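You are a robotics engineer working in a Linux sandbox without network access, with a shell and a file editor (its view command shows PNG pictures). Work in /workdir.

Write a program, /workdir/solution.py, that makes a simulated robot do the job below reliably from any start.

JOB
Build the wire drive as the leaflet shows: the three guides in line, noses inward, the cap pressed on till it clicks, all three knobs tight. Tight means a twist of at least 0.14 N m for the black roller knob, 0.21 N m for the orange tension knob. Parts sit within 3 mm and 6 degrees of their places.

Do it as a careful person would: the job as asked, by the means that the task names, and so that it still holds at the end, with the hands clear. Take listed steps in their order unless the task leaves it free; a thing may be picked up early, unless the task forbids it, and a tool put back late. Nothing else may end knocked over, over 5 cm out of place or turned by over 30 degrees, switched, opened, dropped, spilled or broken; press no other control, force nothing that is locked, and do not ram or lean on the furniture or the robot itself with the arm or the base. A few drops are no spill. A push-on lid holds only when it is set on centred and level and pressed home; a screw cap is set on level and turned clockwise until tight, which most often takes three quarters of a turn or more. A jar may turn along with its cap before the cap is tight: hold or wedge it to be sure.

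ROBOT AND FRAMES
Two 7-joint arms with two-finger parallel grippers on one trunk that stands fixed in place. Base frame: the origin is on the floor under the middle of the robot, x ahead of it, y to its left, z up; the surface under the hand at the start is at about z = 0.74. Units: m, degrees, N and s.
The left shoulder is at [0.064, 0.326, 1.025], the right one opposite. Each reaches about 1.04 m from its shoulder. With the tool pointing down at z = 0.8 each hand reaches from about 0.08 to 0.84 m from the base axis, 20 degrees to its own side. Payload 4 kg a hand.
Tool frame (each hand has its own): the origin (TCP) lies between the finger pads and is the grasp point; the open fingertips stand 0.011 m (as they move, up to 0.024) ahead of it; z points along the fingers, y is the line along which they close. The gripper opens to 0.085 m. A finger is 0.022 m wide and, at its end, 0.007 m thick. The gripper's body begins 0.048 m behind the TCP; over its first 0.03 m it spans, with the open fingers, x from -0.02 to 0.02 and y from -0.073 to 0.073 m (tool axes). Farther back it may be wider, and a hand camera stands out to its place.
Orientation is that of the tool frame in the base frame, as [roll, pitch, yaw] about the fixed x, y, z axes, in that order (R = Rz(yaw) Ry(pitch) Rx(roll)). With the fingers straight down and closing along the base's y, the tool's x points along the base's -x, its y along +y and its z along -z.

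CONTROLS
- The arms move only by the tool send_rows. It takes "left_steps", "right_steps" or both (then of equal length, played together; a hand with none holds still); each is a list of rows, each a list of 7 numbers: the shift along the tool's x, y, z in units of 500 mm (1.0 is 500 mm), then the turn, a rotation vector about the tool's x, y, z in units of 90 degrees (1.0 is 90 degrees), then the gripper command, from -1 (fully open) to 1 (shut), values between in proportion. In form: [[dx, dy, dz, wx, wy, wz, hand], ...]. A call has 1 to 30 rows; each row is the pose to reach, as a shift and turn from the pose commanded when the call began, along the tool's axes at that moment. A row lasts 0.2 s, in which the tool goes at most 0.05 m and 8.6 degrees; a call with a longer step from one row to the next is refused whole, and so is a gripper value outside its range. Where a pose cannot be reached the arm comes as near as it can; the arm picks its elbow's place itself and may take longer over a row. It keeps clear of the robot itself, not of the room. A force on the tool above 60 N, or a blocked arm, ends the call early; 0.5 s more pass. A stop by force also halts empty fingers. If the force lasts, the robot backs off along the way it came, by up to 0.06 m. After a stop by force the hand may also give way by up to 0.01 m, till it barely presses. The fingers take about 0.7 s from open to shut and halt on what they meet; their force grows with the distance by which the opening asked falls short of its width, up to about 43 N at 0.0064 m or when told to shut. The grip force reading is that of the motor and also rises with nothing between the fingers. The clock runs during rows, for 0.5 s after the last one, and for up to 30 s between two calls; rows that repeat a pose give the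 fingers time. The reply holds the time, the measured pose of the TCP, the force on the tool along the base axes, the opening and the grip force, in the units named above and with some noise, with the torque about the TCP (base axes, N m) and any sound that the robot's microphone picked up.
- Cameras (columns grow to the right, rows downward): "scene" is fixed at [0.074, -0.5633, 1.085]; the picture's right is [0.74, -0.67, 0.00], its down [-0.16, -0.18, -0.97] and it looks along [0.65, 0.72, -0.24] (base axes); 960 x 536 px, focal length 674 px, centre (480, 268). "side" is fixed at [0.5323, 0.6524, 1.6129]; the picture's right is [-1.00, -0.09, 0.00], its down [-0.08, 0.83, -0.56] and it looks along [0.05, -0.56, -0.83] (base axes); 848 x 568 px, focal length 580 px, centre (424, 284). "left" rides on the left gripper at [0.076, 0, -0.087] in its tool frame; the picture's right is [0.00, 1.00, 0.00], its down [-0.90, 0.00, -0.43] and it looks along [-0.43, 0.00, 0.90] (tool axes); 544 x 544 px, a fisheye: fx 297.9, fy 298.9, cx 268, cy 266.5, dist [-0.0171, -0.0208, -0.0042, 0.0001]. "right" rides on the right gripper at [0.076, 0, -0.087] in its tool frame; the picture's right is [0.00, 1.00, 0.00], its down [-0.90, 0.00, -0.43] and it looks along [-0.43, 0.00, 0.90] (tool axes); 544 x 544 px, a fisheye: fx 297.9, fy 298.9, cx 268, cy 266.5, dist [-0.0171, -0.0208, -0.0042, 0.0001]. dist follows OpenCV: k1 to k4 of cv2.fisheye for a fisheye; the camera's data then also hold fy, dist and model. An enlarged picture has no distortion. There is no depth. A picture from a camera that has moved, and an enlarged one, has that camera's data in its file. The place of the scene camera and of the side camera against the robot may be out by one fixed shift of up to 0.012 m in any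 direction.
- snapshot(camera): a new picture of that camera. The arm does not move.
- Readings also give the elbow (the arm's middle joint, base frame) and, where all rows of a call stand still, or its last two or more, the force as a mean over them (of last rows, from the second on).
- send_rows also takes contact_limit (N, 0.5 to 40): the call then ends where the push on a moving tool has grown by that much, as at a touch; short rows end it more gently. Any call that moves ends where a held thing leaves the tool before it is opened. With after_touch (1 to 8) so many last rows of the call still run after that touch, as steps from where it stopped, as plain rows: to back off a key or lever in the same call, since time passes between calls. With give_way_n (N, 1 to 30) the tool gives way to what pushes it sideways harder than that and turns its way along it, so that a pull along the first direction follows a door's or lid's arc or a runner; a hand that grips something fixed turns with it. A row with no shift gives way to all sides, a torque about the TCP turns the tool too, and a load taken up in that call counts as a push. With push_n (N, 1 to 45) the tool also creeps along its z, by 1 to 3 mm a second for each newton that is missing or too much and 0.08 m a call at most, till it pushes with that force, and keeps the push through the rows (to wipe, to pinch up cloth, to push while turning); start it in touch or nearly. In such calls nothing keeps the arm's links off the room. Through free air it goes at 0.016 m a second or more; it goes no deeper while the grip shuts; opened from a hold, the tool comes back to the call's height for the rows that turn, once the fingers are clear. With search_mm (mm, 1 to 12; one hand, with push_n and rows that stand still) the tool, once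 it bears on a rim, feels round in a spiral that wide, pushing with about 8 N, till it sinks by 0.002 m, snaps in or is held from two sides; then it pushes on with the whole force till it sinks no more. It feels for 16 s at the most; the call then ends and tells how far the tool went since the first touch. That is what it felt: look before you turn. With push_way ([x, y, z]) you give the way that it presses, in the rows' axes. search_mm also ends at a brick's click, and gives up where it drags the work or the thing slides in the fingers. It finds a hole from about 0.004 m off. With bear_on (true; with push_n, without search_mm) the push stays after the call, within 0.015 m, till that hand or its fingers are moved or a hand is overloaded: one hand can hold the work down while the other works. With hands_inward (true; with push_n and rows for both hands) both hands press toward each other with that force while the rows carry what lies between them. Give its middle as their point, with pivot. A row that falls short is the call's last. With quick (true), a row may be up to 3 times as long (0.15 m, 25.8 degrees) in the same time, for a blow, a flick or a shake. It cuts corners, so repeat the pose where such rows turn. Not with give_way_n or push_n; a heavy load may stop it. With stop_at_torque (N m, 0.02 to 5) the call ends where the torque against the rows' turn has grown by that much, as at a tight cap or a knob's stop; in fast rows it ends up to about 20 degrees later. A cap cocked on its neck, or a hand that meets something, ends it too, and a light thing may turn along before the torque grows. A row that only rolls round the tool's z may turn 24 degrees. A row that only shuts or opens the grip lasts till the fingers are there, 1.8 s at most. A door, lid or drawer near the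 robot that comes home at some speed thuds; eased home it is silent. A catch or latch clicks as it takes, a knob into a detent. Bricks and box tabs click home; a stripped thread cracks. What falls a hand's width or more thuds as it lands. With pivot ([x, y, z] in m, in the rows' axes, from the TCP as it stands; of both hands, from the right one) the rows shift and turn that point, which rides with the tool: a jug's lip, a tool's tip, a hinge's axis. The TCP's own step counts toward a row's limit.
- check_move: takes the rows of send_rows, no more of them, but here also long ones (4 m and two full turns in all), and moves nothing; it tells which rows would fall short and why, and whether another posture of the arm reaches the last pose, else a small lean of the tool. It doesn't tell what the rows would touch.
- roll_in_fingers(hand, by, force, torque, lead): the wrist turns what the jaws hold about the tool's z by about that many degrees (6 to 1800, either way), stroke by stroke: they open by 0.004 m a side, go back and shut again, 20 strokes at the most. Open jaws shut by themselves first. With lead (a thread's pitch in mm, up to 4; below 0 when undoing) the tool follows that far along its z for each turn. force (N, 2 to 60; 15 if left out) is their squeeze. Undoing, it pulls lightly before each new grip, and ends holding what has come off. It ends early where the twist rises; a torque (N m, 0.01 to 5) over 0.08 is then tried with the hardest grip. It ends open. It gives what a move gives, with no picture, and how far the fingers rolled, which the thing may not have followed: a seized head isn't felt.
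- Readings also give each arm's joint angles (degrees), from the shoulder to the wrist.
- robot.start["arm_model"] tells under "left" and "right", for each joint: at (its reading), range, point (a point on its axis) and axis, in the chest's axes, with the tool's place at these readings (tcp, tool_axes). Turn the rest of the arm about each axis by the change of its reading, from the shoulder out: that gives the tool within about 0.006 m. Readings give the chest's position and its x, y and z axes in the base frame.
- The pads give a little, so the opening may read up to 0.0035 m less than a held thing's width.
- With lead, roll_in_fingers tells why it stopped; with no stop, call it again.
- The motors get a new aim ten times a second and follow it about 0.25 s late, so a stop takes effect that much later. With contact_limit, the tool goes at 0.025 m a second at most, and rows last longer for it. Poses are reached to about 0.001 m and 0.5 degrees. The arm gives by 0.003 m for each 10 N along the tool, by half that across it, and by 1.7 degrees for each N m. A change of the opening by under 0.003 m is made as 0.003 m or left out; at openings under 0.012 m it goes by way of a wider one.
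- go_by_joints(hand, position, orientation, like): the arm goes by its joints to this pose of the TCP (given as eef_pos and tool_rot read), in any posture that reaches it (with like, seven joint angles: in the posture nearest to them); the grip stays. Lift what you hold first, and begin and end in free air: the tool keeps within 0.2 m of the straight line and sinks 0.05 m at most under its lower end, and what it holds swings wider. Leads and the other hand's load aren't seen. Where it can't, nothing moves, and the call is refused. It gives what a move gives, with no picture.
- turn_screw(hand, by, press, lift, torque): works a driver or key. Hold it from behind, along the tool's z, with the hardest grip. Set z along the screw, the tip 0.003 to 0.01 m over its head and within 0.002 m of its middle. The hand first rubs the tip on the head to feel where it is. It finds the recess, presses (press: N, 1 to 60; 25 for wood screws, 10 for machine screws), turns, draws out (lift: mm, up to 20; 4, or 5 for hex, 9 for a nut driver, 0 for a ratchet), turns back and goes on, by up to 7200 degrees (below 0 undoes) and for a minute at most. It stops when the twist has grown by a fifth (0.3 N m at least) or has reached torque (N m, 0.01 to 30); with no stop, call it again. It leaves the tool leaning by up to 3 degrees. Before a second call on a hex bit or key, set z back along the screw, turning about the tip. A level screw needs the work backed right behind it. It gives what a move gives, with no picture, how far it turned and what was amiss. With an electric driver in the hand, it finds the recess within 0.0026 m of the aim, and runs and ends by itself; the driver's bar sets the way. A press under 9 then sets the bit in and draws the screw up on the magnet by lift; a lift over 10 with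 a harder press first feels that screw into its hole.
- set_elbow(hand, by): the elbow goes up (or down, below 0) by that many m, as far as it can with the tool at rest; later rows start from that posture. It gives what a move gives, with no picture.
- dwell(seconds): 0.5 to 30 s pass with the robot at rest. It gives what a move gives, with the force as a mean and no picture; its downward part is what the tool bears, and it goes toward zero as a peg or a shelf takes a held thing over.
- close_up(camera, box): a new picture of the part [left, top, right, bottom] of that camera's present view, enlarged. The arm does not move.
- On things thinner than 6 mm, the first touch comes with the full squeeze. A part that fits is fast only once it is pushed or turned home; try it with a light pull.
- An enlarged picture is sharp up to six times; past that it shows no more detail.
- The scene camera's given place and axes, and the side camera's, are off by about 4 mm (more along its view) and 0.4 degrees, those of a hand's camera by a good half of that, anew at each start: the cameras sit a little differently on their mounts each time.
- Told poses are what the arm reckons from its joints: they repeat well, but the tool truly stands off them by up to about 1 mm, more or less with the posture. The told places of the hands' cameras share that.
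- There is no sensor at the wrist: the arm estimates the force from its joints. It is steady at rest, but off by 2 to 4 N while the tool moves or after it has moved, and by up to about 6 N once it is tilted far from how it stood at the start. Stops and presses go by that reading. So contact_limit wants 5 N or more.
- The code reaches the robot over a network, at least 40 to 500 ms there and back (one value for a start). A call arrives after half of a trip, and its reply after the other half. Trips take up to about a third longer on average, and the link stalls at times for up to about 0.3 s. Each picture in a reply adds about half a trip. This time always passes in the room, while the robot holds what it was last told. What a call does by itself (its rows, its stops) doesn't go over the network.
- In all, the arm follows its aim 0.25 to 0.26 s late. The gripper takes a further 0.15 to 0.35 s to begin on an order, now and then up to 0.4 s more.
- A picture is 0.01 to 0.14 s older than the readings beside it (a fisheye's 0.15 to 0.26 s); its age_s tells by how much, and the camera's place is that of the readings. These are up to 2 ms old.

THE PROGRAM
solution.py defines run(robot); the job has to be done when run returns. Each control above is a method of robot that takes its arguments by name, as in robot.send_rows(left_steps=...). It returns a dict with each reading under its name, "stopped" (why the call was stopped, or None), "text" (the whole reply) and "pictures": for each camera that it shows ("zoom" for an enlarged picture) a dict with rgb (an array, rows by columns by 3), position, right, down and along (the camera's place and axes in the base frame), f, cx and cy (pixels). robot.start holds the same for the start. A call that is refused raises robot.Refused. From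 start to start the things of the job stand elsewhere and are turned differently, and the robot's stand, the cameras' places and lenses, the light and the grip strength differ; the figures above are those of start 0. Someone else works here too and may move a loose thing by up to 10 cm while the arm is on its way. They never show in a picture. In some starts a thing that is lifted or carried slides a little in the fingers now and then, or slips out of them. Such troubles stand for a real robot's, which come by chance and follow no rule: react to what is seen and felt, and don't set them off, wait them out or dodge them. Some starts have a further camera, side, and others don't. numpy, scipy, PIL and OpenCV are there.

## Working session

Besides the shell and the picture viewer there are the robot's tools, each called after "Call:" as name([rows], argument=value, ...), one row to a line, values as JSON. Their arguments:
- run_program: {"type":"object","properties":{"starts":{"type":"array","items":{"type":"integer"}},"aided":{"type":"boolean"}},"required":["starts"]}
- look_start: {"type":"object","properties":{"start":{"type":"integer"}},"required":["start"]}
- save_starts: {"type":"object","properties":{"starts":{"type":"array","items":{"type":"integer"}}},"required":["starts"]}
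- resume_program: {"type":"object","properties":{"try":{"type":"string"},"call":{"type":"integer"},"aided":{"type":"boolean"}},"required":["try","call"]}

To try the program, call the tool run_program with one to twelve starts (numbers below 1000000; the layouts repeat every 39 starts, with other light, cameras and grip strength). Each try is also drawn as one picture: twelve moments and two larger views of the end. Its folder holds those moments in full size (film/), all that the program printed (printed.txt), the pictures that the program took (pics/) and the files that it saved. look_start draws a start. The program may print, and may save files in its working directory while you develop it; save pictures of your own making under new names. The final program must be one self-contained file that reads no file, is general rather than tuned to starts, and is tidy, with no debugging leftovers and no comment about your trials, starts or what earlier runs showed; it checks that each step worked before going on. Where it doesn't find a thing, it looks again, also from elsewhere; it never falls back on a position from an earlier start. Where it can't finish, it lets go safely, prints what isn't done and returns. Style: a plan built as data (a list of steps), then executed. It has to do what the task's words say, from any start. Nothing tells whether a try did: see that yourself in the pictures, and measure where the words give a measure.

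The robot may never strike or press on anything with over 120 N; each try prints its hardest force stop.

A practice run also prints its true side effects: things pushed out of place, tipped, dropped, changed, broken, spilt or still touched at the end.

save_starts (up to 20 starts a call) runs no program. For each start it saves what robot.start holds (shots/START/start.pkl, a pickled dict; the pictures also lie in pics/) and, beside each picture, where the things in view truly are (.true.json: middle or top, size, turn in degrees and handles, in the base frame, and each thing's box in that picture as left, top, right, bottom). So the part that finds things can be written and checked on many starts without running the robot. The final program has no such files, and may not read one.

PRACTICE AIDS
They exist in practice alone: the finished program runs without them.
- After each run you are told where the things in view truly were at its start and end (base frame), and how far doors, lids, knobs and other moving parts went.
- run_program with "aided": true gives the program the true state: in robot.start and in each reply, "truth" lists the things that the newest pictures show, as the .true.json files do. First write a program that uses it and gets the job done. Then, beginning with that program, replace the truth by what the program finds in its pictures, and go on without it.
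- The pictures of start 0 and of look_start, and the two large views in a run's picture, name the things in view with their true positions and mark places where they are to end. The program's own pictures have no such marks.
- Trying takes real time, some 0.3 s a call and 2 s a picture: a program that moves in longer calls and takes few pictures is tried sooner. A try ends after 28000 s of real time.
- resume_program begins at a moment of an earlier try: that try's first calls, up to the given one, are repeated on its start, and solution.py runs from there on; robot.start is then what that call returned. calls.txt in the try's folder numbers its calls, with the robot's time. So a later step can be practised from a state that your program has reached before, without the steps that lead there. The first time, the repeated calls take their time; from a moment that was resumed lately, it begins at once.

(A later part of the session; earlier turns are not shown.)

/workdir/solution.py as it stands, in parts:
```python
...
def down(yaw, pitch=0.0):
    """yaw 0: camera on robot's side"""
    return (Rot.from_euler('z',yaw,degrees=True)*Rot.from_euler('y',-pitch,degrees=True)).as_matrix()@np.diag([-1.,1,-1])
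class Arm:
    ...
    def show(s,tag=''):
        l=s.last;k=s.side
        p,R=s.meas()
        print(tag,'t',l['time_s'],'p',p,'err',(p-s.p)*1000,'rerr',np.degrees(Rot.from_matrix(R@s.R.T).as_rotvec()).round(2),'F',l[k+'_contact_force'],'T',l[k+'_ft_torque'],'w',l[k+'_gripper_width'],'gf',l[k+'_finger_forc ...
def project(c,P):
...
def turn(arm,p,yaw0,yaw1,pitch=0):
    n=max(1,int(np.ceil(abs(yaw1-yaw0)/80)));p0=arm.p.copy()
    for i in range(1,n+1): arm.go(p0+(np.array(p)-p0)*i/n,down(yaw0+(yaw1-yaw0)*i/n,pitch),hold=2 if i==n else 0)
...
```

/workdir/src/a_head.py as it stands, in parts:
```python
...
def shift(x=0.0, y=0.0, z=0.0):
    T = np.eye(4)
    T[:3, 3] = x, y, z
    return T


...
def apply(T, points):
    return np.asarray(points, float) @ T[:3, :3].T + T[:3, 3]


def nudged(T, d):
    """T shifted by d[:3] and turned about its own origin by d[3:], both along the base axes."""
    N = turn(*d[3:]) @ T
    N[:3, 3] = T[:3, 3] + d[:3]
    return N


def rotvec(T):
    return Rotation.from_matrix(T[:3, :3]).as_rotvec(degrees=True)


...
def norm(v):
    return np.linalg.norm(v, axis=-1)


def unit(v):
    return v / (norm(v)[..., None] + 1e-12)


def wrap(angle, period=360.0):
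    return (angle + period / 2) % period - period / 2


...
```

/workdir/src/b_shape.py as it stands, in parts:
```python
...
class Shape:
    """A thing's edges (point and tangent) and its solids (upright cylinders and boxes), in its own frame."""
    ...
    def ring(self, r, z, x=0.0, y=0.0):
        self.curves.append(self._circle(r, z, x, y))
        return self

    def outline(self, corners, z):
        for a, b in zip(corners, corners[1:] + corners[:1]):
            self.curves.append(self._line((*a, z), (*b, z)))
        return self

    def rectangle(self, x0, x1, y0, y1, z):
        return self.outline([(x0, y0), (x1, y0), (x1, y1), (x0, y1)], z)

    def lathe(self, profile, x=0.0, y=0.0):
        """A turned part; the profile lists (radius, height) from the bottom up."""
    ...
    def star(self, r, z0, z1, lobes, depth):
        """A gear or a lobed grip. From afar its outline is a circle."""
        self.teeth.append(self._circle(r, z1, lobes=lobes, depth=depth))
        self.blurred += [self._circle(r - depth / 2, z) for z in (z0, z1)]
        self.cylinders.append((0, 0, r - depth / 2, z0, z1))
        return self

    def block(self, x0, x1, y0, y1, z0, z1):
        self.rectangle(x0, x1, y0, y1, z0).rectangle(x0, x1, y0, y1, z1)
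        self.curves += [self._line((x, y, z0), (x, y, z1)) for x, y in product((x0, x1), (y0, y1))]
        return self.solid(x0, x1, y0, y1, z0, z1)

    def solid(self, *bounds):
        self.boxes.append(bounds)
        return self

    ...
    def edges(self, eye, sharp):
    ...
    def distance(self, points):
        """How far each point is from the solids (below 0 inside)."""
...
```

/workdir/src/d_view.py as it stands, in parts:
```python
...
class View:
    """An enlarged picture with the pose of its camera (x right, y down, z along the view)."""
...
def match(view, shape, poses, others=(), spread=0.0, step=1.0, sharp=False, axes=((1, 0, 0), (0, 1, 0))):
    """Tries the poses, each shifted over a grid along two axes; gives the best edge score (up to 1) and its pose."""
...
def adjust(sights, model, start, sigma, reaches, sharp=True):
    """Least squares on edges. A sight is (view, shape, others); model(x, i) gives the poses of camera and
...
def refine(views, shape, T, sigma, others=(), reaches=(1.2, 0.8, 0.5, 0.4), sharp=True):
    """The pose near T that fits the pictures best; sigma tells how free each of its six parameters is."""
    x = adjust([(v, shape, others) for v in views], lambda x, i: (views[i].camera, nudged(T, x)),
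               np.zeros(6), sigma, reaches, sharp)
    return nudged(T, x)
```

```bash
cd /workdir; cat > src/c_parts.py <<'E'
# ---------------------------------------------------------------- the kit

TABLE = 740.0
PLATE = 78.0  # the top of the base's plate over the table


def base_shape():
    """The origin is on the plate's top in the middle of the wire's line; x runs with the wire."""
    base = Shape(1.6).rectangle(-94.1, 94.1, -64.1, 68.8, -1.3).rectangle(-70.1, -20.05, -62.2, -50.1, 0)
    base.solid(-95, 95, -65, 70, -PLATE, -3).solid(-92, 92, -62, 67, -3, 0)
    base.lathe([(3, 0), (3, 12.4), (2, 13.9)]).lathe([(5, 0), (5, 18), (3.8, 19.9)], 0, -36)
    base.lathe([(8, 0), (8, 22.5), (3.9, 22.5), (3.9, 36.8), (3, 38.5)], 0, 52)
    for side in (-1, 1):
        base.ring(5.55, 0.15, side * 80, -52.2).ring(5.55, 0.15, side * 80, 56.9)
        base.lathe([(5, 0), (5, 20.6), (3.8, 22.5), (3, 22.5), (3, 28), (2, 29.5)], side * 30, -20)
        base.lathe([(4, 0), (4, 29.7), (2.8, 31.5)], side * 30, 20)
        x = side * 72
        base.rectangle(x - 10.3, x + 10.3, -12.2, 12.2, 8.4).rectangle(x - 7.4, x + 7.4, -9.45, 9.45, 8.4)
        base.solid(x - 10.3, x + 10.3, -12.2, 12.2, 0, 8.4)
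    return base


def end_guide_shape():
    return Shape().block(-6.75, 6.75, -8.8, 8.8, 0.3, 31.9).rod([(4, 7), (4, 17), (1.8, 26)], 16)


def bridge_shape():
    corners = [(-42, -11), (42, -11), (42, 11), (12, 11), (12, 44), (-12, 44), (-12, 11), (-42, 11)]
    bridge = Shape().outline(corners, 0).outline(corners, 8).solid(-42, 42, -11, 11, 0, 8).solid(-12, 12, 0, 44, 0, 8)
    return bridge.ring(4.6, 8, -30, 0).ring(4.6, 8, 30, 0).ring(4.6, 8, 0, 32).block(-16.6, 16.6, -5.2, 5.2, 8, 19.7)


# A grip: the heading of the line of closing in the part's frame, the width there, the height of the fingertips.
Grip = namedtuple("Grip", "heading width tips")
# A kind of part: it looks the same after a turn of 360 / folds degrees (0: after any turn).
Kind = namedtuple("Kind", "name colour shape radius height folds grips")

BASE = base_shape()
CENTRE_GUIDE = Kind(
    "white centre guide", "white",
    Shape().lathe([(7, 0), (7, 29.3)]).rod([(2, 7), (2, 10.4)], 16.3).rod([(2, -7), (2, -10.4)], 16.3),
    8, 30, 2, [Grip(90, 14, 13), Grip(60, 14, 13), Grip(120, 14, 13), Grip(0, 14, 20.5)])
PINION = Kind(
    "brass pinion", "brass", Shape().ring(5.3, 10).star(14.3, 0, 10, 28, 1.8), 14, 10, 28, [Grip(0, 27, 2.5)])
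CAP = Kind(
    "yellow shaft cap", "yellow", Shape().lathe([(9, 0), (9, 14.8)]), 9, 16, 0, [Grip(0, 18, 4)])
DRIVE_GEAR = Kind(
    "black drive gear", "black",
    Shape().ring(5.3, 22).lathe([(11, 10), (11, 21), (10, 22)]).star(20.6, 0, 10, 40, 1.6),
    20, 22, 40, [Grip(0, 22, 12.5)])
FEED_ROLLER = Kind(
    "grooved feed roller", "steel", Shape().ring(11.3, 11.4).ring(12, 12).lathe([(19, 0.5), (19, 11.4), (18.4, 12)]),
    19, 12, 0, [Grip(0, 38, 2.5)])
ROLLER_KNOB = Kind(
    "black roller knob", "black", Shape().ring(3.3, 23).lathe([(13.5, 0), (13.5, 2.2)]).star(13.1, 8, 23, 8, 2.3),
    13.5, 23, 8, [Grip(22.5, 25, 10)])
PRESSURE_ROLLER = Kind(
    "geared pressure roller", "steel",
    Shape().ring(4.3, 21.4).ring(5, 22).lathe([(19, 10), (19, 21.4), (18.4, 22)]).star(20.7, 0, 10, 40, 1.5),
    20, 22, 40, [Grip(0, 38, 12.5)])
INLET_GUIDE = Kind("blue inlet guide", "blue", end_guide_shape(), 13, 32, 1, [Grip(90, 18, 14), Grip(0, 14, 22.5)])
OUTLET_GUIDE = Kind("brass outlet guide", "brass", end_guide_shape(), 13, 32, 1, INLET_GUIDE.grips)
BRIDGE = Kind("red pressure bridge", "red", bridge_shape(), 44, 20, 1, [Grip(90, 10.5, 10.5)])
TENSION_KNOB = Kind(
    "orange tension knob", "orange", Shape().ring(4.3, 34).lathe([(8.5, 0), (8.5, 12)]).star(14.6, 12, 34, 10, 2.3),
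    14.5, 34, 10, [Grip(18, 28, 18)])

# A step: the part, how it is fixed, its seat on the base, the height over the seat at which it meets its
# post or socket, and for a knob the thread's pitch and the twist (N m) at which it is tight.
Step = namedtuple("Step", "kind action seat entry pitch tight", defaults=(0, 0))

PLAN = [
    Step(PINION, "set", shift(0, -36, 0), 20),
    Step(CENTRE_GUIDE, "set", shift(0, 0, 0), 14),
    Step(CAP, "press", shift(0, -36, 10), 10),
    Step(DRIVE_GEAR, "set", shift(-30, -20, 0), 29.5),
    Step(DRIVE_GEAR, "set", shift(30, -20, 0), 29.5),
    Step(FEED_ROLLER, "set", shift(-30, -20, 10), 19.5),
    Step(FEED_ROLLER, "set", shift(30, -20, 10), 19.5),
    Step(ROLLER_KNOB, "screw", shift(-30, -20, 22.5), 7, 1.0, 0.14),
    Step(ROLLER_KNOB, "screw", shift(30, -20, 22.5), 7, 1.0, 0.14),
    Step(PRESSURE_ROLLER, "set", shift(-30, 20, 0), 31.5),
    Step(PRESSURE_ROLLER, "set", shift(30, 20, 0), 31.5),
    Step(INLET_GUIDE, "set", shift(-72, 0, 0), 8.5),
    Step(OUTLET_GUIDE, "set", shift(72, 0, 0) @ turn(z=180), 8.5),
    Step(BRIDGE, "set", shift(0, 20, 22.5), 16),
    Step(TENSION_KNOB, "screw", shift(0, 52, 30.5), 8, 1.25, 0.21),
]


def likenesses(kind):
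    """The turns about its axis that leave a part looking the same."""
    folds = kind.folds or 36
    return [turn(z=360 * k / folds) for k in range(folds)]


E
cat > src/e_arm.py <<'E'
# ---------------------------------------------------------------- the arms

DOWN = np.diag([-1.0, 1.0, -1.0, 1.0])  # fingers down, the camera on the robot's side
OPEN = 85.0


class Trouble(Exception):
    """Something did not go as it should; the step may be tried again."""


def fingertip(opening):
    """How far the fingertips stand ahead of the TCP; they swing on links."""
    return np.sqrt(57.5 ** 2 - (opening / 2 - 5.7) ** 2) - 33.3


def hand_shape(opening):
    h, e = opening / 2, fingertip(opening)
    hand = Shape().solid(-17, 17, -45, 45, -100, -48)
    for x, y0, y1, z0, z1 in [(11, h, h + 7.5, e - 38, e), (7.5, h + 7.5, h + 13.6, e - 38, e - 4),
                              (19.5, h + 4, h + 19, e - 58, e - 39), (13.5, h + 19, h + 32, e - 58, e - 40),
                              (19.5, 8, max(68, h + 33), -100, e - 58)]:
        hand.solid(-x, x, y0, y1, z0, z1).solid(-x, x, -y1, -y0, z0, z1)
    return hand


def hand_points(opening):
    """Points on the hand's outside, with its wrist and camera."""
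    bulky = [(-40, 40, -40, 40, -180, -95), (58, 100, -16, 16, -118, -78), (-58, -30, -16, 16, -120, -76)]
    points = []
    for box in hand_shape(opening).boxes + bulky:
        pitch = 3.8 if box[5] > 0 else 9 if box[5] > -50 else 14
        ticks = [np.linspace(a, b, 2 + int((b - a) / pitch)) for a, b in zip(box[0::2], box[1::2])]
        grid = np.array(list(product(*ticks)))
        on_faces = np.isclose(grid, box[0::2]) | np.isclose(grid, box[1::2])
        points.append(grid[(on_faces.sum(1) > 1) | np.isclose(grid[:, 2], box[5])])
    return np.vstack(points)


def hand_yaw(tool):
    return np.degrees(np.arctan2(-tool[0, 1], tool[1, 1]))


def camera_pose(picture):
    T = shift(*np.multiply(picture["position"], 1000))
    T[:3, :3] = Rotation.from_matrix(np.c_[picture["right"], picture["down"], picture["along"]]).as_matrix()
    return T


class Arm:
    def __init__(self, robot, side):
        self.robot, self.side, self.reply, self.command = robot, side, robot.start, -1.0
        model = robot.start["arm_model"][side]
        joints = (np.array(model["point"]) + robot.start["chest position"]) * 1000
        self.shoulder = np.r_[joints[0, :2], joints[1, 2]]
        self.links = norm(joints[3] - joints[1]), norm(joints[5] - joints[3])
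        self.hand_length = norm(self.tool[:3, 3] - joints[5])
        self.senses = np.sign(model["axis"][0][2]), -np.sign(np.dot(model["axis"][6], self.tool[:3, 2]))
        self.lens = robot.start["pictures"][side]
        self.mount = self.told_mount = inv(self.tool) @ camera_pose(self.lens)
        self.calibrated = False

    def read(self, name):
        return np.array(self.reply[f"{self.side}_{name}"])

    @property
    def tool(self):
        T = shift(*self.read("eef_pos") * 1000)
        T[:3, :3] = Rotation.from_euler("xyz", self.read("tool_rot"), degrees=True).as_matrix()
        return T

    @property
    def opening(self):
        return float(self.read("gripper_width")) * 1000

    def to_wrist(self, tool):
        return tool[:3, 3] - self.hand_length * tool[:3, 2] - self.shoulder

    def spare_reach(self, tool):
        return sum(self.links) - norm(self.to_wrist(tool))

    def azimuth(self, tool):
        d = self.to_wrist(tool)
        return np.degrees(np.arctan2(d[1], d[0]))

    def wrist_roll(self, tool):
        """About the last joint's angle: 0 with the camera away from the shoulder, at its ends toward it."""
        return wrap(hand_yaw(tool) - self.azimuth(tool) + 180)

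    def upright(self, point, roll):
        """The pose at that point with the fingers down and the wrist at that roll."""
        return shift(*point) @ turn(z=self.azimuth(shift(*point) @ DOWN) + roll - 180) @ DOWN

    def drawn_in(self, tool, spare=8.0):
        """The pose, if need be shifted level toward the shoulder till it is in reach."""
        d = self.to_wrist(tool)
        level = np.sqrt((sum(self.links) - spare) ** 2 - d[2] ** 2)
        return shift(*d[:2] * min(0.0, level / norm(d[:2]) - 1)) @ tool

    def follow(self, poses, **options):
        """Runs through the poses, one to a row; tells why it stopped early, if it did."""
        for first in range(0, len(poses), 30):
            here, rows = inv(self.tool), []
            if first:
                here = inv(poses[first - 1])
            for T in poses[first:first + 30]:
                step = here @ T
                rows.append([*map(float, step[:3, 3] / 500), *map(float, rotvec(step) / 90), self.command])
            self.reply = self.robot.send_rows(**{f"{self.side}_steps": rows}, **options)
            if self.reply["stopped"]:
                return self.reply["stopped"]
        return None

    def line(self, goal, pace=20.0, start=None):
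        start = self.tool if start is None else start
        d = gap(start, goal)
        n = int(max(norm(d[:3]) / pace, norm(d[3:]) / 5)) + 1
        return [nudged(start, d * k / n) for k in range(1, n + 1)]

    def move(self, goal, pace=20.0, **options):
        return self.follow(self.line(goal, pace), **options)

    def settle(self, goal, within=0.25):
        """Moves to a near pose in free air, and corrects what the joints' play leaves."""
        for _ in range(4):
            self.move(goal)
            error = gap(self.tool, goal)
            if norm(error[:2]) < within and abs(error[2]) < 0.7 and norm(error[3:]) < 0.4:
                return
        if norm(error[:3]) > 2 or norm(error[3:]) > 1.5:
            raise Trouble(f"the {self.side} hand does not get to its pose")

    def travel(self, goal, height):
        """Up till the TCP is at that height, across with the wrist rolling the way that it can, and down."""
        start = self.tool
        height = max(height, goal[2, 3])
        a, b = (self.drawn_in(shift(z=max(0.0, height - T[2, 3])) @ T) for T in (start, goal))
        swing = self.wrist_roll(b) + self.azimuth(b) - self.wrist_roll(a) - self.azimuth(a)
        rest = gap(a, nudged(b, [0, 0, 0, 0, 0, -swing]))
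        n = int(max(norm(rest[:3]) / 35, (abs(swing) + norm(rest[3:])) / 7)) + 2
        shares = np.arange(1, n + 1) / n
        across = [nudged(nudged(a, rest * s), [0, 0, 0, 0, 0, swing * s]) for s in shares]
        for poses in (self.line(a, 25), across):
            for first in range(0, len(poses), 22):
                lead = self.line(poses[first], 45)[:-1]
                if self.follow(lead + [self.drawn_in(T, 4) for T in poses[first:first + 22]]):
                    raise Trouble(f"the {self.side} hand was stopped on its way: {self.reply['stopped']}")
        if norm(gap(self.tool, b)[:3]) > 15:
            raise Trouble(f"the {self.side} hand fell short on its way")
        self.settle(goal, 1.5)

    def straighten(self):
        """Takes the posture with the elbow up, in which no joint but the last is near its end."""
        q, tool = self.read("joint angles"), self.tool
        if q[1] > -10 and abs(q[2]) < 50 and abs(q[4]) < 70:
            return
        tool = self.upright(tool[:3, 3], np.clip(self.wrist_roll(tool), -150, 150))
        d, (a, b) = self.to_wrist(tool), self.links
        elbow = np.arccos(np.clip((d @ d - a * a - b * b) / (2 * a * b), -1, 1))
        rise = np.arctan2(norm(d[:2]), d[2]) - np.arctan2(b * np.sin(elbow), a + b * np.cos(elbow))
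        rise, elbow = np.degrees([rise, elbow])
        like = [self.senses[0] * self.azimuth(tool), rise, 0, elbow, 0, 180 - rise - elbow,
                self.senses[1] * self.wrist_roll(tool)]
        self.reply = self.robot.go_by_joints(
            hand=self.side, position=(tool[:3, 3] / 1000).tolist(), like=[float(q) for q in like],
            orientation=Rotation.from_matrix(tool[:3, :3]).as_euler("xyz", degrees=True).tolist())

    def fingers(self, opening):
        """Opens to that width; 0 grips with the full force."""
        self.command = float(np.clip(1 - 2 * opening / OPEN, -1, 1))
        self.follow([self.tool] * 3)

    def look(self, points):
        """An enlarged picture that takes in the points."""
        lens = self.lens
        d = apply(inv(self.tool @ self.mount), points)
        angle = np.arctan2(norm(d[:, :2]), d[:, 2:].T[0])
        bent = angle * (1 + sum(k * angle ** (2 * i + 2) for i, k in enumerate(lens["dist"])))
        pixels = unit(d[:, :2]) * bent[:, None] * (lens["f"], lens["fy"]) + (lens["cx"], lens["cy"])
        size = lens["rgb"].shape[0]
        half = np.clip(np.ptp(pixels, axis=0).max() / 2, size / 12, 0.36 * size)
        middle = np.clip((pixels.min(0) + pixels.max(0)) / 2, half + 12, size - half - 12)
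        box = [int(v) for v in (*(middle - half), *(middle + half))]
        picture = self.robot.close_up(camera=self.side, box=box)["pictures"]["zoom"]
        tool = camera_pose(picture) @ inv(self.told_mount)
        tool[:3, 3] = self.tool[:3, 3]
        view = View(picture, tool @ self.mount)
        view.tool, view.hand = tool, (hand_shape(max(self.opening, 0)), tool)
        return view


E
cat > src/f_plan.py <<'E'
# ---------------------------------------------------------------- choosing how to hold a part

Hold = namedtuple("Hold", "grip tilt tool")  # tool: the tool's pose in the part's frame
Stance = namedtuple("Stance", "cost tool")
TILTS = (0, -10, 10, -20, 20, -30, 30)


def holds(kind):
    for grip, tilt in product(kind.grips, TILTS):
        dip = abs(np.sin(np.radians(tilt)))
        aside = -np.sign(tilt) * min(4.0, 12 * dip)
        for flip in (0, 180) if kind.folds == 1 else (0,):
            yield Hold(grip, tilt, shift(z=grip.tips + (10 - abs(aside)) * dip) @ turn(z=grip.heading + 90 + flip)
                       @ DOWN @ turn(y=tilt) @ shift(x=aside, z=-fingertip(grip.width)))


def clearance(points, obstacles):
    least = np.inf
    for shape, T in obstacles:
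        least = min(least, shape.distance(apply(inv(T), points)).min())
    return least


def best_stance(arm, tools, opening, rise, obstacles, roomy):
    """Of the tool poses the one that is best in reach, also that much higher up, and clear of the obstacles."""
    points, best = hand_points(opening), Stance(np.inf, None)
    near = [(shape, T) for shape, T in obstacles if norm(T[:2, 3] - tools[0][:2, 3]) < 260]
    for tool in tools:
        spare, roll = min(arm.spare_reach(tool), arm.spare_reach(shift(z=rise) @ tool)), abs(arm.wrist_roll(tool))
        if spare < 5 or roll > 168:
            continue
        cost = max(0, 25 - spare) / 10 + max(0, roll - 140) / 8 + abs(roll - arm.wrist_roll(arm.tool)) / 400
        if cost < best.cost:
            room = clearance(apply(tool, points), near)
            cost += 6 * max(0, 1 - room / roomy) ** 2 if room > 0.1 * roomy else np.inf
        if cost < best.cost:
            best = Stance(cost, tool)
    return best


E
cat > src/h_job.py <<'E'
# ---------------------------------------------------------------- the job

FLAT = (3, 3, 0.5, 0.01, 0.01, 3)  # how free a thing is that stands on the table
HOVER = 56.0  # a carried part's foot over the plate


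class Part:
    def __init__(self, kind, pose):
        self.kind, self.pose, self.seated = kind, pose, False

    @property
    def body(self):
        return self.kind.shape, self.pose


def around(T, radius, low, high):
    return apply(T, list(product((-radius, radius), (-radius, radius), (low, high))))


class Job:
    def __init__(self, robot):
        self.robot = robot
        self.arms = [Arm(robot, side) for side in ("left", "right")]
        self.base, self.parts, self.seated, self.active = None, [], [], None

    def bodies(self, but=None):
        return ([(BASE, self.base)] + [(kind.shape, self.base @ seat) for kind, seat in self.seated]
                + [part.body for part in self.parts if part is not but])

    def safe_height(self, below=25.0):
        top = max([38.5] + [seat[2, 3] + kind.height for kind, seat in self.seated])
        return TABLE + PLATE + top + 11 + below

    def park(self, arm):
        arm.travel(arm.upright([330, arm.shoulder[1] * 1.5, 980], np.clip(arm.wrist_roll(arm.tool), -120, 120)),
                   self.safe_height())

    def use(self, arm):
        if self.active not in (None, arm):
            self.park(self.active)
        self.active = arm
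        if not arm.calibrated:
            self.calibrate(arm)

    def calibrate(self, arm):
        """Finds how the camera sits on the hand, from views of the base at several rolls of the wrist."""
        views, start = [], self.base
        arm.fingers(OPEN)
        rolls = np.array([-110, 0, 0, 110]) * (1 if arm.wrist_roll(arm.tool) < 0 else -1)
        for roll, rise in zip(rolls, (5, 60, 0, 5)):
            tool = arm.upright([*start[:2, 3], self.safe_height() + rise], roll) @ shift(x=-15)
            arm.travel(arm.drawn_in(tool, 15), self.safe_height())
            views.append(arm.look(around(start, 75, 0, 20)))
        sights = [(view, BASE, [view.hand] + self.bodies()[1:]) for view in views]
        seen = [refine([view], BASE, match(view, BASE, [nudged(start, [0, 0, 0, 0, 0, a]) for a in (-2, 0, 2)],
                                           others, 8, 1.0)[1], FLAT, others, (2, 1.2, 0.7)) for view, _, others in sights]
        drift = [inv(view.camera) @ T for view, T in zip(views, seen)]
        sigma = np.array([2.5, 2.5, 2.5, 0.3, 0.3, 0.3, 5, 5, 0.5, 0.01, 0.01, 3])

        def model(x, i):
            return views[i].tool @ nudged(arm.told_mount, x[:6]), nudged(start, x[6:])

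        def misfit(x):
            errors = [gap(inv(C) @ T, drift[i]) / (0.3, 0.3, 0.5, 1, 1, 0.3)
                      for i, (C, T) in ((i, model(x, i)) for i in range(len(views)))]
            return np.r_[np.ravel(errors), x / sigma]

        x = adjust(sights, model, least_squares(misfit, np.zeros(12)).x, sigma, (1.5, 1, 0.7, 0.5))
        arm.mount, self.base, arm.calibrated = nudged(arm.told_mount, x[:6]), nudged(start, x[6:]), True
        log("calibrated", arm.side, x, [round(match(v, BASE, [self.base], o, step=0.4)[0], 2) for v, _, o in sights])

    def choose(self, part, step):
        """The best arm and hold with which the part can be both taken and seated, with the poses for it."""
        best, kind = (np.inf,), part.kind
        seat, obstacles = self.base @ step.seat, self.bodies(but=part)
        for hold, arm in sorted(product(holds(kind), self.arms), key=lambda c: abs(c[0].tilt)):
            cost = abs(hold.tilt) / 4 + 0.7 * kind.grips.index(hold.grip) + 0.5 * (arm is not self.active)
            if cost >= best[0]:
                continue
            take = best_stance(arm, [part.pose @ S @ hold.tool for S in likenesses(kind)],
                               hold.grip.width + 14, 45, obstacles, 12)
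            if cost + take.cost >= best[0]:
                continue
            put = best_stance(arm, [seat @ S @ hold.tool for S in likenesses(kind)],
                              hold.grip.width + 4, HOVER - step.seat[2, 3], obstacles, 4)
            if cost + take.cost + put.cost < best[0]:
                best = cost + take.cost + put.cost, arm, hold, take.tool, put.tool
        return best

    def sight(self, arm, part):
        kind = part.kind
        view = arm.look(around(part.pose, kind.radius + 10, 0, kind.height))
        others = [view.hand] + self.bodies(but=part)
        score, T = match(view, kind.shape, [part.pose], others, 6, 1.0)
        if kind.folds:
            span = min(8, 180 / kind.folds)
            score, T = match(view, kind.shape, [T @ turn(z=a) for a in np.linspace(-span, span, 9)], others, 1.2, 0.4, True)
        T = refine([view], kind.shape, T, FLAT, others)
        score = match(view, kind.shape, [T], others, step=0.3, sharp=True)[0]
        log("sight", kind.name, round(score, 2), gap(part.pose, T), view=view, shape=kind.shape, T=T, others=others)
        return T

    def take(self, arm, part, hold, tool):
        arm.command = 1 - 2 * (hold.grip.width + 14) / OPEN
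        arm.travel(shift(z=42) @ tool, self.safe_height())
        in_part = inv(part.pose) @ tool
        part.pose = self.sight(arm, part)
        tool = part.pose @ in_part
        tool = nudged(tool, [0, 0, TABLE - part.pose[2, 3], 0, 0, 0])
        arm.move(shift(z=42) @ tool)
        if arm.move(shift(z=1) @ tool, 5, contact_limit=8):
            raise Trouble("touch")
        arm.settle(tool)
        arm.fingers(0)
        log("gripped", arm.opening, arm.read("finger_force"), arm.read("contact_force"), gap(tool, arm.tool))
        self.parts.remove(part)
        return hold.tool

    def in_hand(self, arm, kind, held):
        T0 = arm.tool @ inv(held)
        view = arm.look(around(T0, kind.radius + 4, 0, kind.height))
        T0 = view.tool @ inv(held)
        others = [view.hand]
        score, T = match(view, kind.shape, [T0], others, 3, 0.5, True)
        T = refine([view], kind.shape, T, (2, 2, 2, 2, 2, 3), others)
        score = match(view, kind.shape, [T], others, step=0.3, sharp=True)[0]
        log("in hand", round(score, 2), gap(inv(view.tool) @ T0, inv(view.tool) @ T), arm.opening, view=view, shape=kind.shape, T=T, others=others)
        T = refine([view], kind.shape, T, (2, 2, 2, 2, 2, 3), others) if False else T
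        d = gap(T0, T)
        T = refine([view], kind.shape, nudged(T0, d * (1, 1, 0, 0, 0, 1)), (2, 2, 0.1, 0.02, 0.02, 3), others)
        return inv(T) @ view.tool

    def sight_base(self, arm, extra=()):
        view = arm.look(around(self.base, 80, 0, 20))
        others = [view.hand, *extra] + self.bodies()[1:]
        T = match(view, BASE, [self.base], others, 2.5, 0.5)[1]
        T = refine([view], BASE, T, (2, 2, 0.4, 0.01, 0.01, 0.3), others)
        log("base", round(match(view, BASE, [T], others, step=0.4)[0], 2), gap(self.base, T), view=view, shape=BASE, T=T, others=others)
        self.base = T

    def fit(self, arm, step, hold, tool, held):
        kind = step.kind
        seat = inv(self.base) @ tool @ inv(held)
        arm.travel(shift(z=HOVER - step.seat[2, 3]) @ tool, TABLE + PLATE + HOVER + held[2, 3])
        held = self.in_hand(arm, kind, held)
        self.sight_base(arm, [(kind.shape, arm.tool @ inv(held))])
        tool = self.base @ seat @ held
        arm.move(shift(z=step.entry + 8) @ tool)
        arm.settle(shift(z=step.entry + 2) @ tool)
        log("entry", gap(shift(z=step.entry + 2) @ tool, arm.tool), arm.read("contact_force"))
        stop = arm.move(shift(z=-1.5) @ tool, 2, contact_limit=10)
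        log("down", stop, gap(tool, arm.tool), arm.read("contact_force"), heard(arm.reply))
        if step.action == "press":
            arm.follow([arm.tool] * 12, push_n=30)
            log("press", gap(tool, arm.tool), arm.read("contact_force"), heard(arm.reply))
        if step.action == "screw":
            for _ in range(3):
                arm.reply = self.robot.roll_in_fingers(hand=arm.side, by=1800, lead=step.pitch, torque=1.6 * step.tight)
                log("roll", gap(tool, arm.tool), arm.opening, heard(arm.reply))
                if arm.reply["stopped"]:
                    break
        arm.fingers(hold.grip.width + 5)
        arm.move(shift(z=HOVER + 10 - step.seat[2, 3]) @ arm.tool, 10)
        T0 = self.base @ seat
        view = arm.look(around(T0, kind.radius + 10, 0, kind.height))
        others = [view.hand] + self.bodies()
        T = refine([view], kind.shape, T0, (2, 2, 2, 0.1, 0.1, 3), others)
        log("placed", round(match(view, kind.shape, [T], others, step=0.3, sharp=True)[0], 2), gap(T0, T), view=view, shape=kind.shape, T=T, others=others)
        self.seated.append((kind, seat))

    def do(self, step):
        options = [(self.choose(part, step), part) for part in self.parts if part.kind is step.kind]
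        choice, part = min(options, key=lambda o: o[0][0])
        log("STEP", step.kind.name, choice[0], *([choice[1].side, choice[2].tilt, choice[2].grip] if choice[1:] else []))
        self.use(choice[1])
        _, arm, hold, take, put = self.choose(part, step)
        self.use(arm)
        held = self.take(arm, part, hold, take)
        self.fit(arm, step, hold, put, held)


def run(robot):
    job = Job(robot)
    for arm in job.arms:
        arm.straighten()
    job.survey()
    for step in PLAN:
        job.do(step)
    job.park(job.active)
E
cat > dev/dbg.py <<'E'

# ---- development hooks
import pickle, time, json, os
from scipy.optimize import least_squares
np.set_printoptions(precision=2, suppress=True, linewidth=200)
_N = [0]
_CALLS = [0]
def heard(reply):
    return {k: v for k, v in reply.items() if not k.startswith(('left_', 'right_', 'chest')) and k not in ('text', 'pictures', 'truth') and 'allow' not in k}
def _draw(v, shape, T, others, sharp=True):
    im = np.ascontiguousarray((255 * (v.rgb / 255.) ** 0.7).astype(np.uint8))
    for u in v.edges(shape, T, others, sharp)[1]:
        cv2.circle(im, tuple(np.round(u * 16).astype(int)), 12, (255, 0, 255), -1, cv2.LINE_AA, 4)
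    return im
def log(*a, view=None, shape=None, T=None, others=()):
    if view is not None:
        _N[0] += 1
        name = f"v{_N[0]:03d}_{a[0].replace(' ', '')}"
        cv2.imwrite(name + '.jpg', _draw(view, shape, T, others)[..., ::-1])
        a = a + (name,)
    print(f'[{_CALLS[0]}]', *a, flush=True)
class _Spy:
    def __init__(s, r): s.r = r; s.start = r.start; s.Refused = r.Refused
    def __getattr__(s, n):
        f = getattr(s.r, n)
        def g(**k):
            out = f(**k); _CALLS[0] += 1
            return out
        return g
_run = run
def run(robot):
    t = time.time()
    try:
        _run(_Spy(robot))
    finally:
        print('real', round(time.time() - t), 'cpu', round(time.process_time()))
E
cat > dev/aid.py <<'E'

def _survey(self):
    K = {s.kind.name: s.kind for s in PLAN}
    for t in self.robot.start['truth']:
        T = shift(t['centre'][0] * 1000, t['centre'][1] * 1000, TABLE) @ turn(z=t['yaw'])
        if 'base' in t['name']:
            self.base = T @ shift(0, -2.4, PLATE)
        else:
            k = K[t['name']]
            self.parts.append(Part(k, T @ (shift(0, -16.5) if k is BRIDGE else shift(-9.5) if 'let guide' in k.name else shift())))
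    for arm in self.arms:
        self.park(arm)
Job.survey = _survey
E
cat > build.sh <<'E'
#!/bin/bash
cd /workdir; cat src/*.py "$@" > solution.py; python3 -m py_compile solution.py
E
chmod +x build.sh; ./build.sh dev/dbg.py dev/aid.py
```

```text
(no output)
```

Call:
run_program(starts=[3], aided=true)

```text
start 3: the program crashed; ended at 926 s after 428 calls; force stops 0; side effects: none; picture: runs/009_start3/film.png
truly, at the start (base frame, m): wire drive base middle [0.526, 0.08, 0.798], turned -28.0 degrees; brass pinion middle [0.712, 0.167, 0.745], turned 113.0 degrees; white centre guide middle [0.708, 0.311, 0.755], turned -71.0 degrees; black drive gear middle [0.529, 0.552, 0.751], turned 27.0 degrees; grooved feed roller middle [0.626, 0.308, 0.746], turned -117.0 degrees; geared pressure roller middle [0.687, -0.011, 0.751], turned -48.0 degrees; black drive gear middle [0.561, 0.237, 0.751], turned 93.0 degrees; grooved feed roller middle [0.692, 0.433, 0.746], turned -12.0 degrees; geared pressure roller middle [0.522, -0.337, 0.751], turned 176.0 degrees; blue inlet guide middle [0.363, -0.203, 0.756], turned 98.0 degrees; brass outlet guide middle [0.544, -0.199, 0.756], turned -123.0 degrees; red pressure bridge middle [0.494, -0.115, 0.75], turned -166.0 degrees; yellow shaft cap middle [0.719, 0.101, 0.748], turned 173.0 degrees; black roller knob middle [0.478, 0.428, 0.751], turned 21.0 degrees; black roller knob middle [0.42, 0.268, 0.751], turned 28.0 degrees; orange tension knob middle [0.401, -0.075, 0.757], turned 67.0 degrees
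truly, at the end (base frame, m): wire drive base middle [0.526, 0.08, 0.798], turned -28.0 degrees; brass pinion middle [0.491, 0.007, 0.745], turned 68.0 degrees; white centre guide middle [0.525, 0.078, 0.833], turned 152.0 degrees; black drive gear middle [0.542, 0.046, 0.829], turned -28.0 degrees; grooved feed roller middle [0.489, 0.075, 0.834], turned -128.0 degrees; geared pressure roller middle [0.561, 0.081, 0.829], turned -47.0 degrees; black drive gear middle [0.489, 0.074, 0.829], turned 79.0 degrees; grooved feed roller middle [0.542, 0.046, 0.834], turned -48.0 degrees; geared pressure roller middle [0.508, 0.11, 0.829], turned -109.0 degrees; blue inlet guide middle [0.47, 0.107, 0.834], turned -28.0 degrees; brass outlet guide middle [0.58, 0.048, 0.834], turned 151.0 degrees; red pressure bridge middle [0.542, 0.11, 0.85], turned -28.0 degrees; yellow shaft cap middle [0.508, 0.046, 0.836], turned 164.0 degrees; black roller knob middle [0.489, 0.074, 0.852], turned -28.0 degrees; black roller knob middle [0.542, 0.046, 0.852], turned 22.0 degrees; orange tension knob middle [0.399, -0.076, 0.757], turned 58.0 degrees
sight brass outlet guide 0.86 [-0.59  1.46  0.1  -0.    0.   -0.29] v049_sight
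[375] gripped 17.9 21.0 [-0.2 -0.1  0.5] [-0.19 -0.03  0.29  0.31 -0.08  0.09]
[379] in hand 0.86 [-0.93 -0.06  0.56 -0.4  -0.43  0.16] 17.9 v050_inhand
[380] base 0.79 [ 0.6   0.2  -0.03  0.   -0.   -0.04] v051_base
[385] entry [-0.33  0.53 -0.07  0.21 -0.03  0.04] [ 0.3 -0.2 -1.2]
[386] down None [-0.33  0.23 -0.57  0.13  0.24  0.14] [-0.6  2.4  1.2] {'stopped': None, 'time_s': 866.2}
[389] placed 0.8 [ 0.09 -0.17  0.2  -0.01 -0.   -0.06] v052_placed
[389] STEP red pressure bridge 0.6582849864992835 right 0 Grip(heading=90, width=10.5, tips=10.5)
[393] sight red pressure bridge 0.89 [-1.36  0.48  0.19 -0.   -0.   -0.33] v053_sight
[400] gripped 9.9 20.5 [-0.7 -0.5 -0.1] [-0.45  0.01 -0.6  -0.05 -0.22  0.03]
[405] in hand 0.78 [ 0.37 -0.3  -0.82 -0.14  0.36  0.37] 9.9 v054_inhand
[406] base 0.78 [-0.26 -0.53 -0.17 -0.    0.    0.19] v055_base
[411] entry [ 0.3  -1.04 -0.25 -0.24 -0.02  0.16] [ 0.  -0.6 -0.6]
[412] down None [ 0.4   0.16 -0.55  0.43 -0.03  0.06] [ 1.9 -1.2 -0.1] {'stopped': None, 'time_s': 900.4}
[415] placed 0.85 [ 0.25  0.85 -1.21  0.02  0.02 -0.34] v056_placed
[415] STEP orange tension knob 0.012641352665476405 right 0 Grip(heading=18, width=28, tips=18)
[421] sight orange tension knob 0.82 [-1.27  1.35  0.12  0.    0.   -0.03] v057_sight
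[427] gripped 28.9 20.8 [-0.9  0.3  0.5] [-0.13 -0.15 -0.2  -0.   -0.   -0.27]
real 447 cpu 13
Traceback (most recent call last):
  File "solution.py", line 865, in run
    _run(_Spy(robot))
    ~~~~^^^^^^^^^^^^^
  File "solution.py", line 830, in run
    job.do(step)
    ~~~~~~^^^^^^
  File "solution.py", line 821, in do
    self.fit(arm, step, hold, put, held)
    ~~~~~~~~^^^^^^^^^^^^^^^^^^^^^^^^^^^^
  File "solution.py", line 786, in fit
    arm.travel(shift(z=HOVER - step.seat[2, 3]) @ tool, TABLE + PLATE + HOVER + held[2, 3])
    ~~~~~~~~~~^^^^^^^^^^^^^^^^^^^^^^^^^^^^^^^^^^^^^^^^^^^^^^^^^^^^^^^^^^^^^^^^^^^^^^^^^^^^^
  File "solution.py", line 558, in travel
    raise Trouble(f"the {self.side} hand was stopped on its way: {self.reply['stopped']}")
<run_path>.Trouble: the right hand was stopped on its way: stopped in row 6 (right hand): the held thing left the tool; the commanded pose is now the measured one
```

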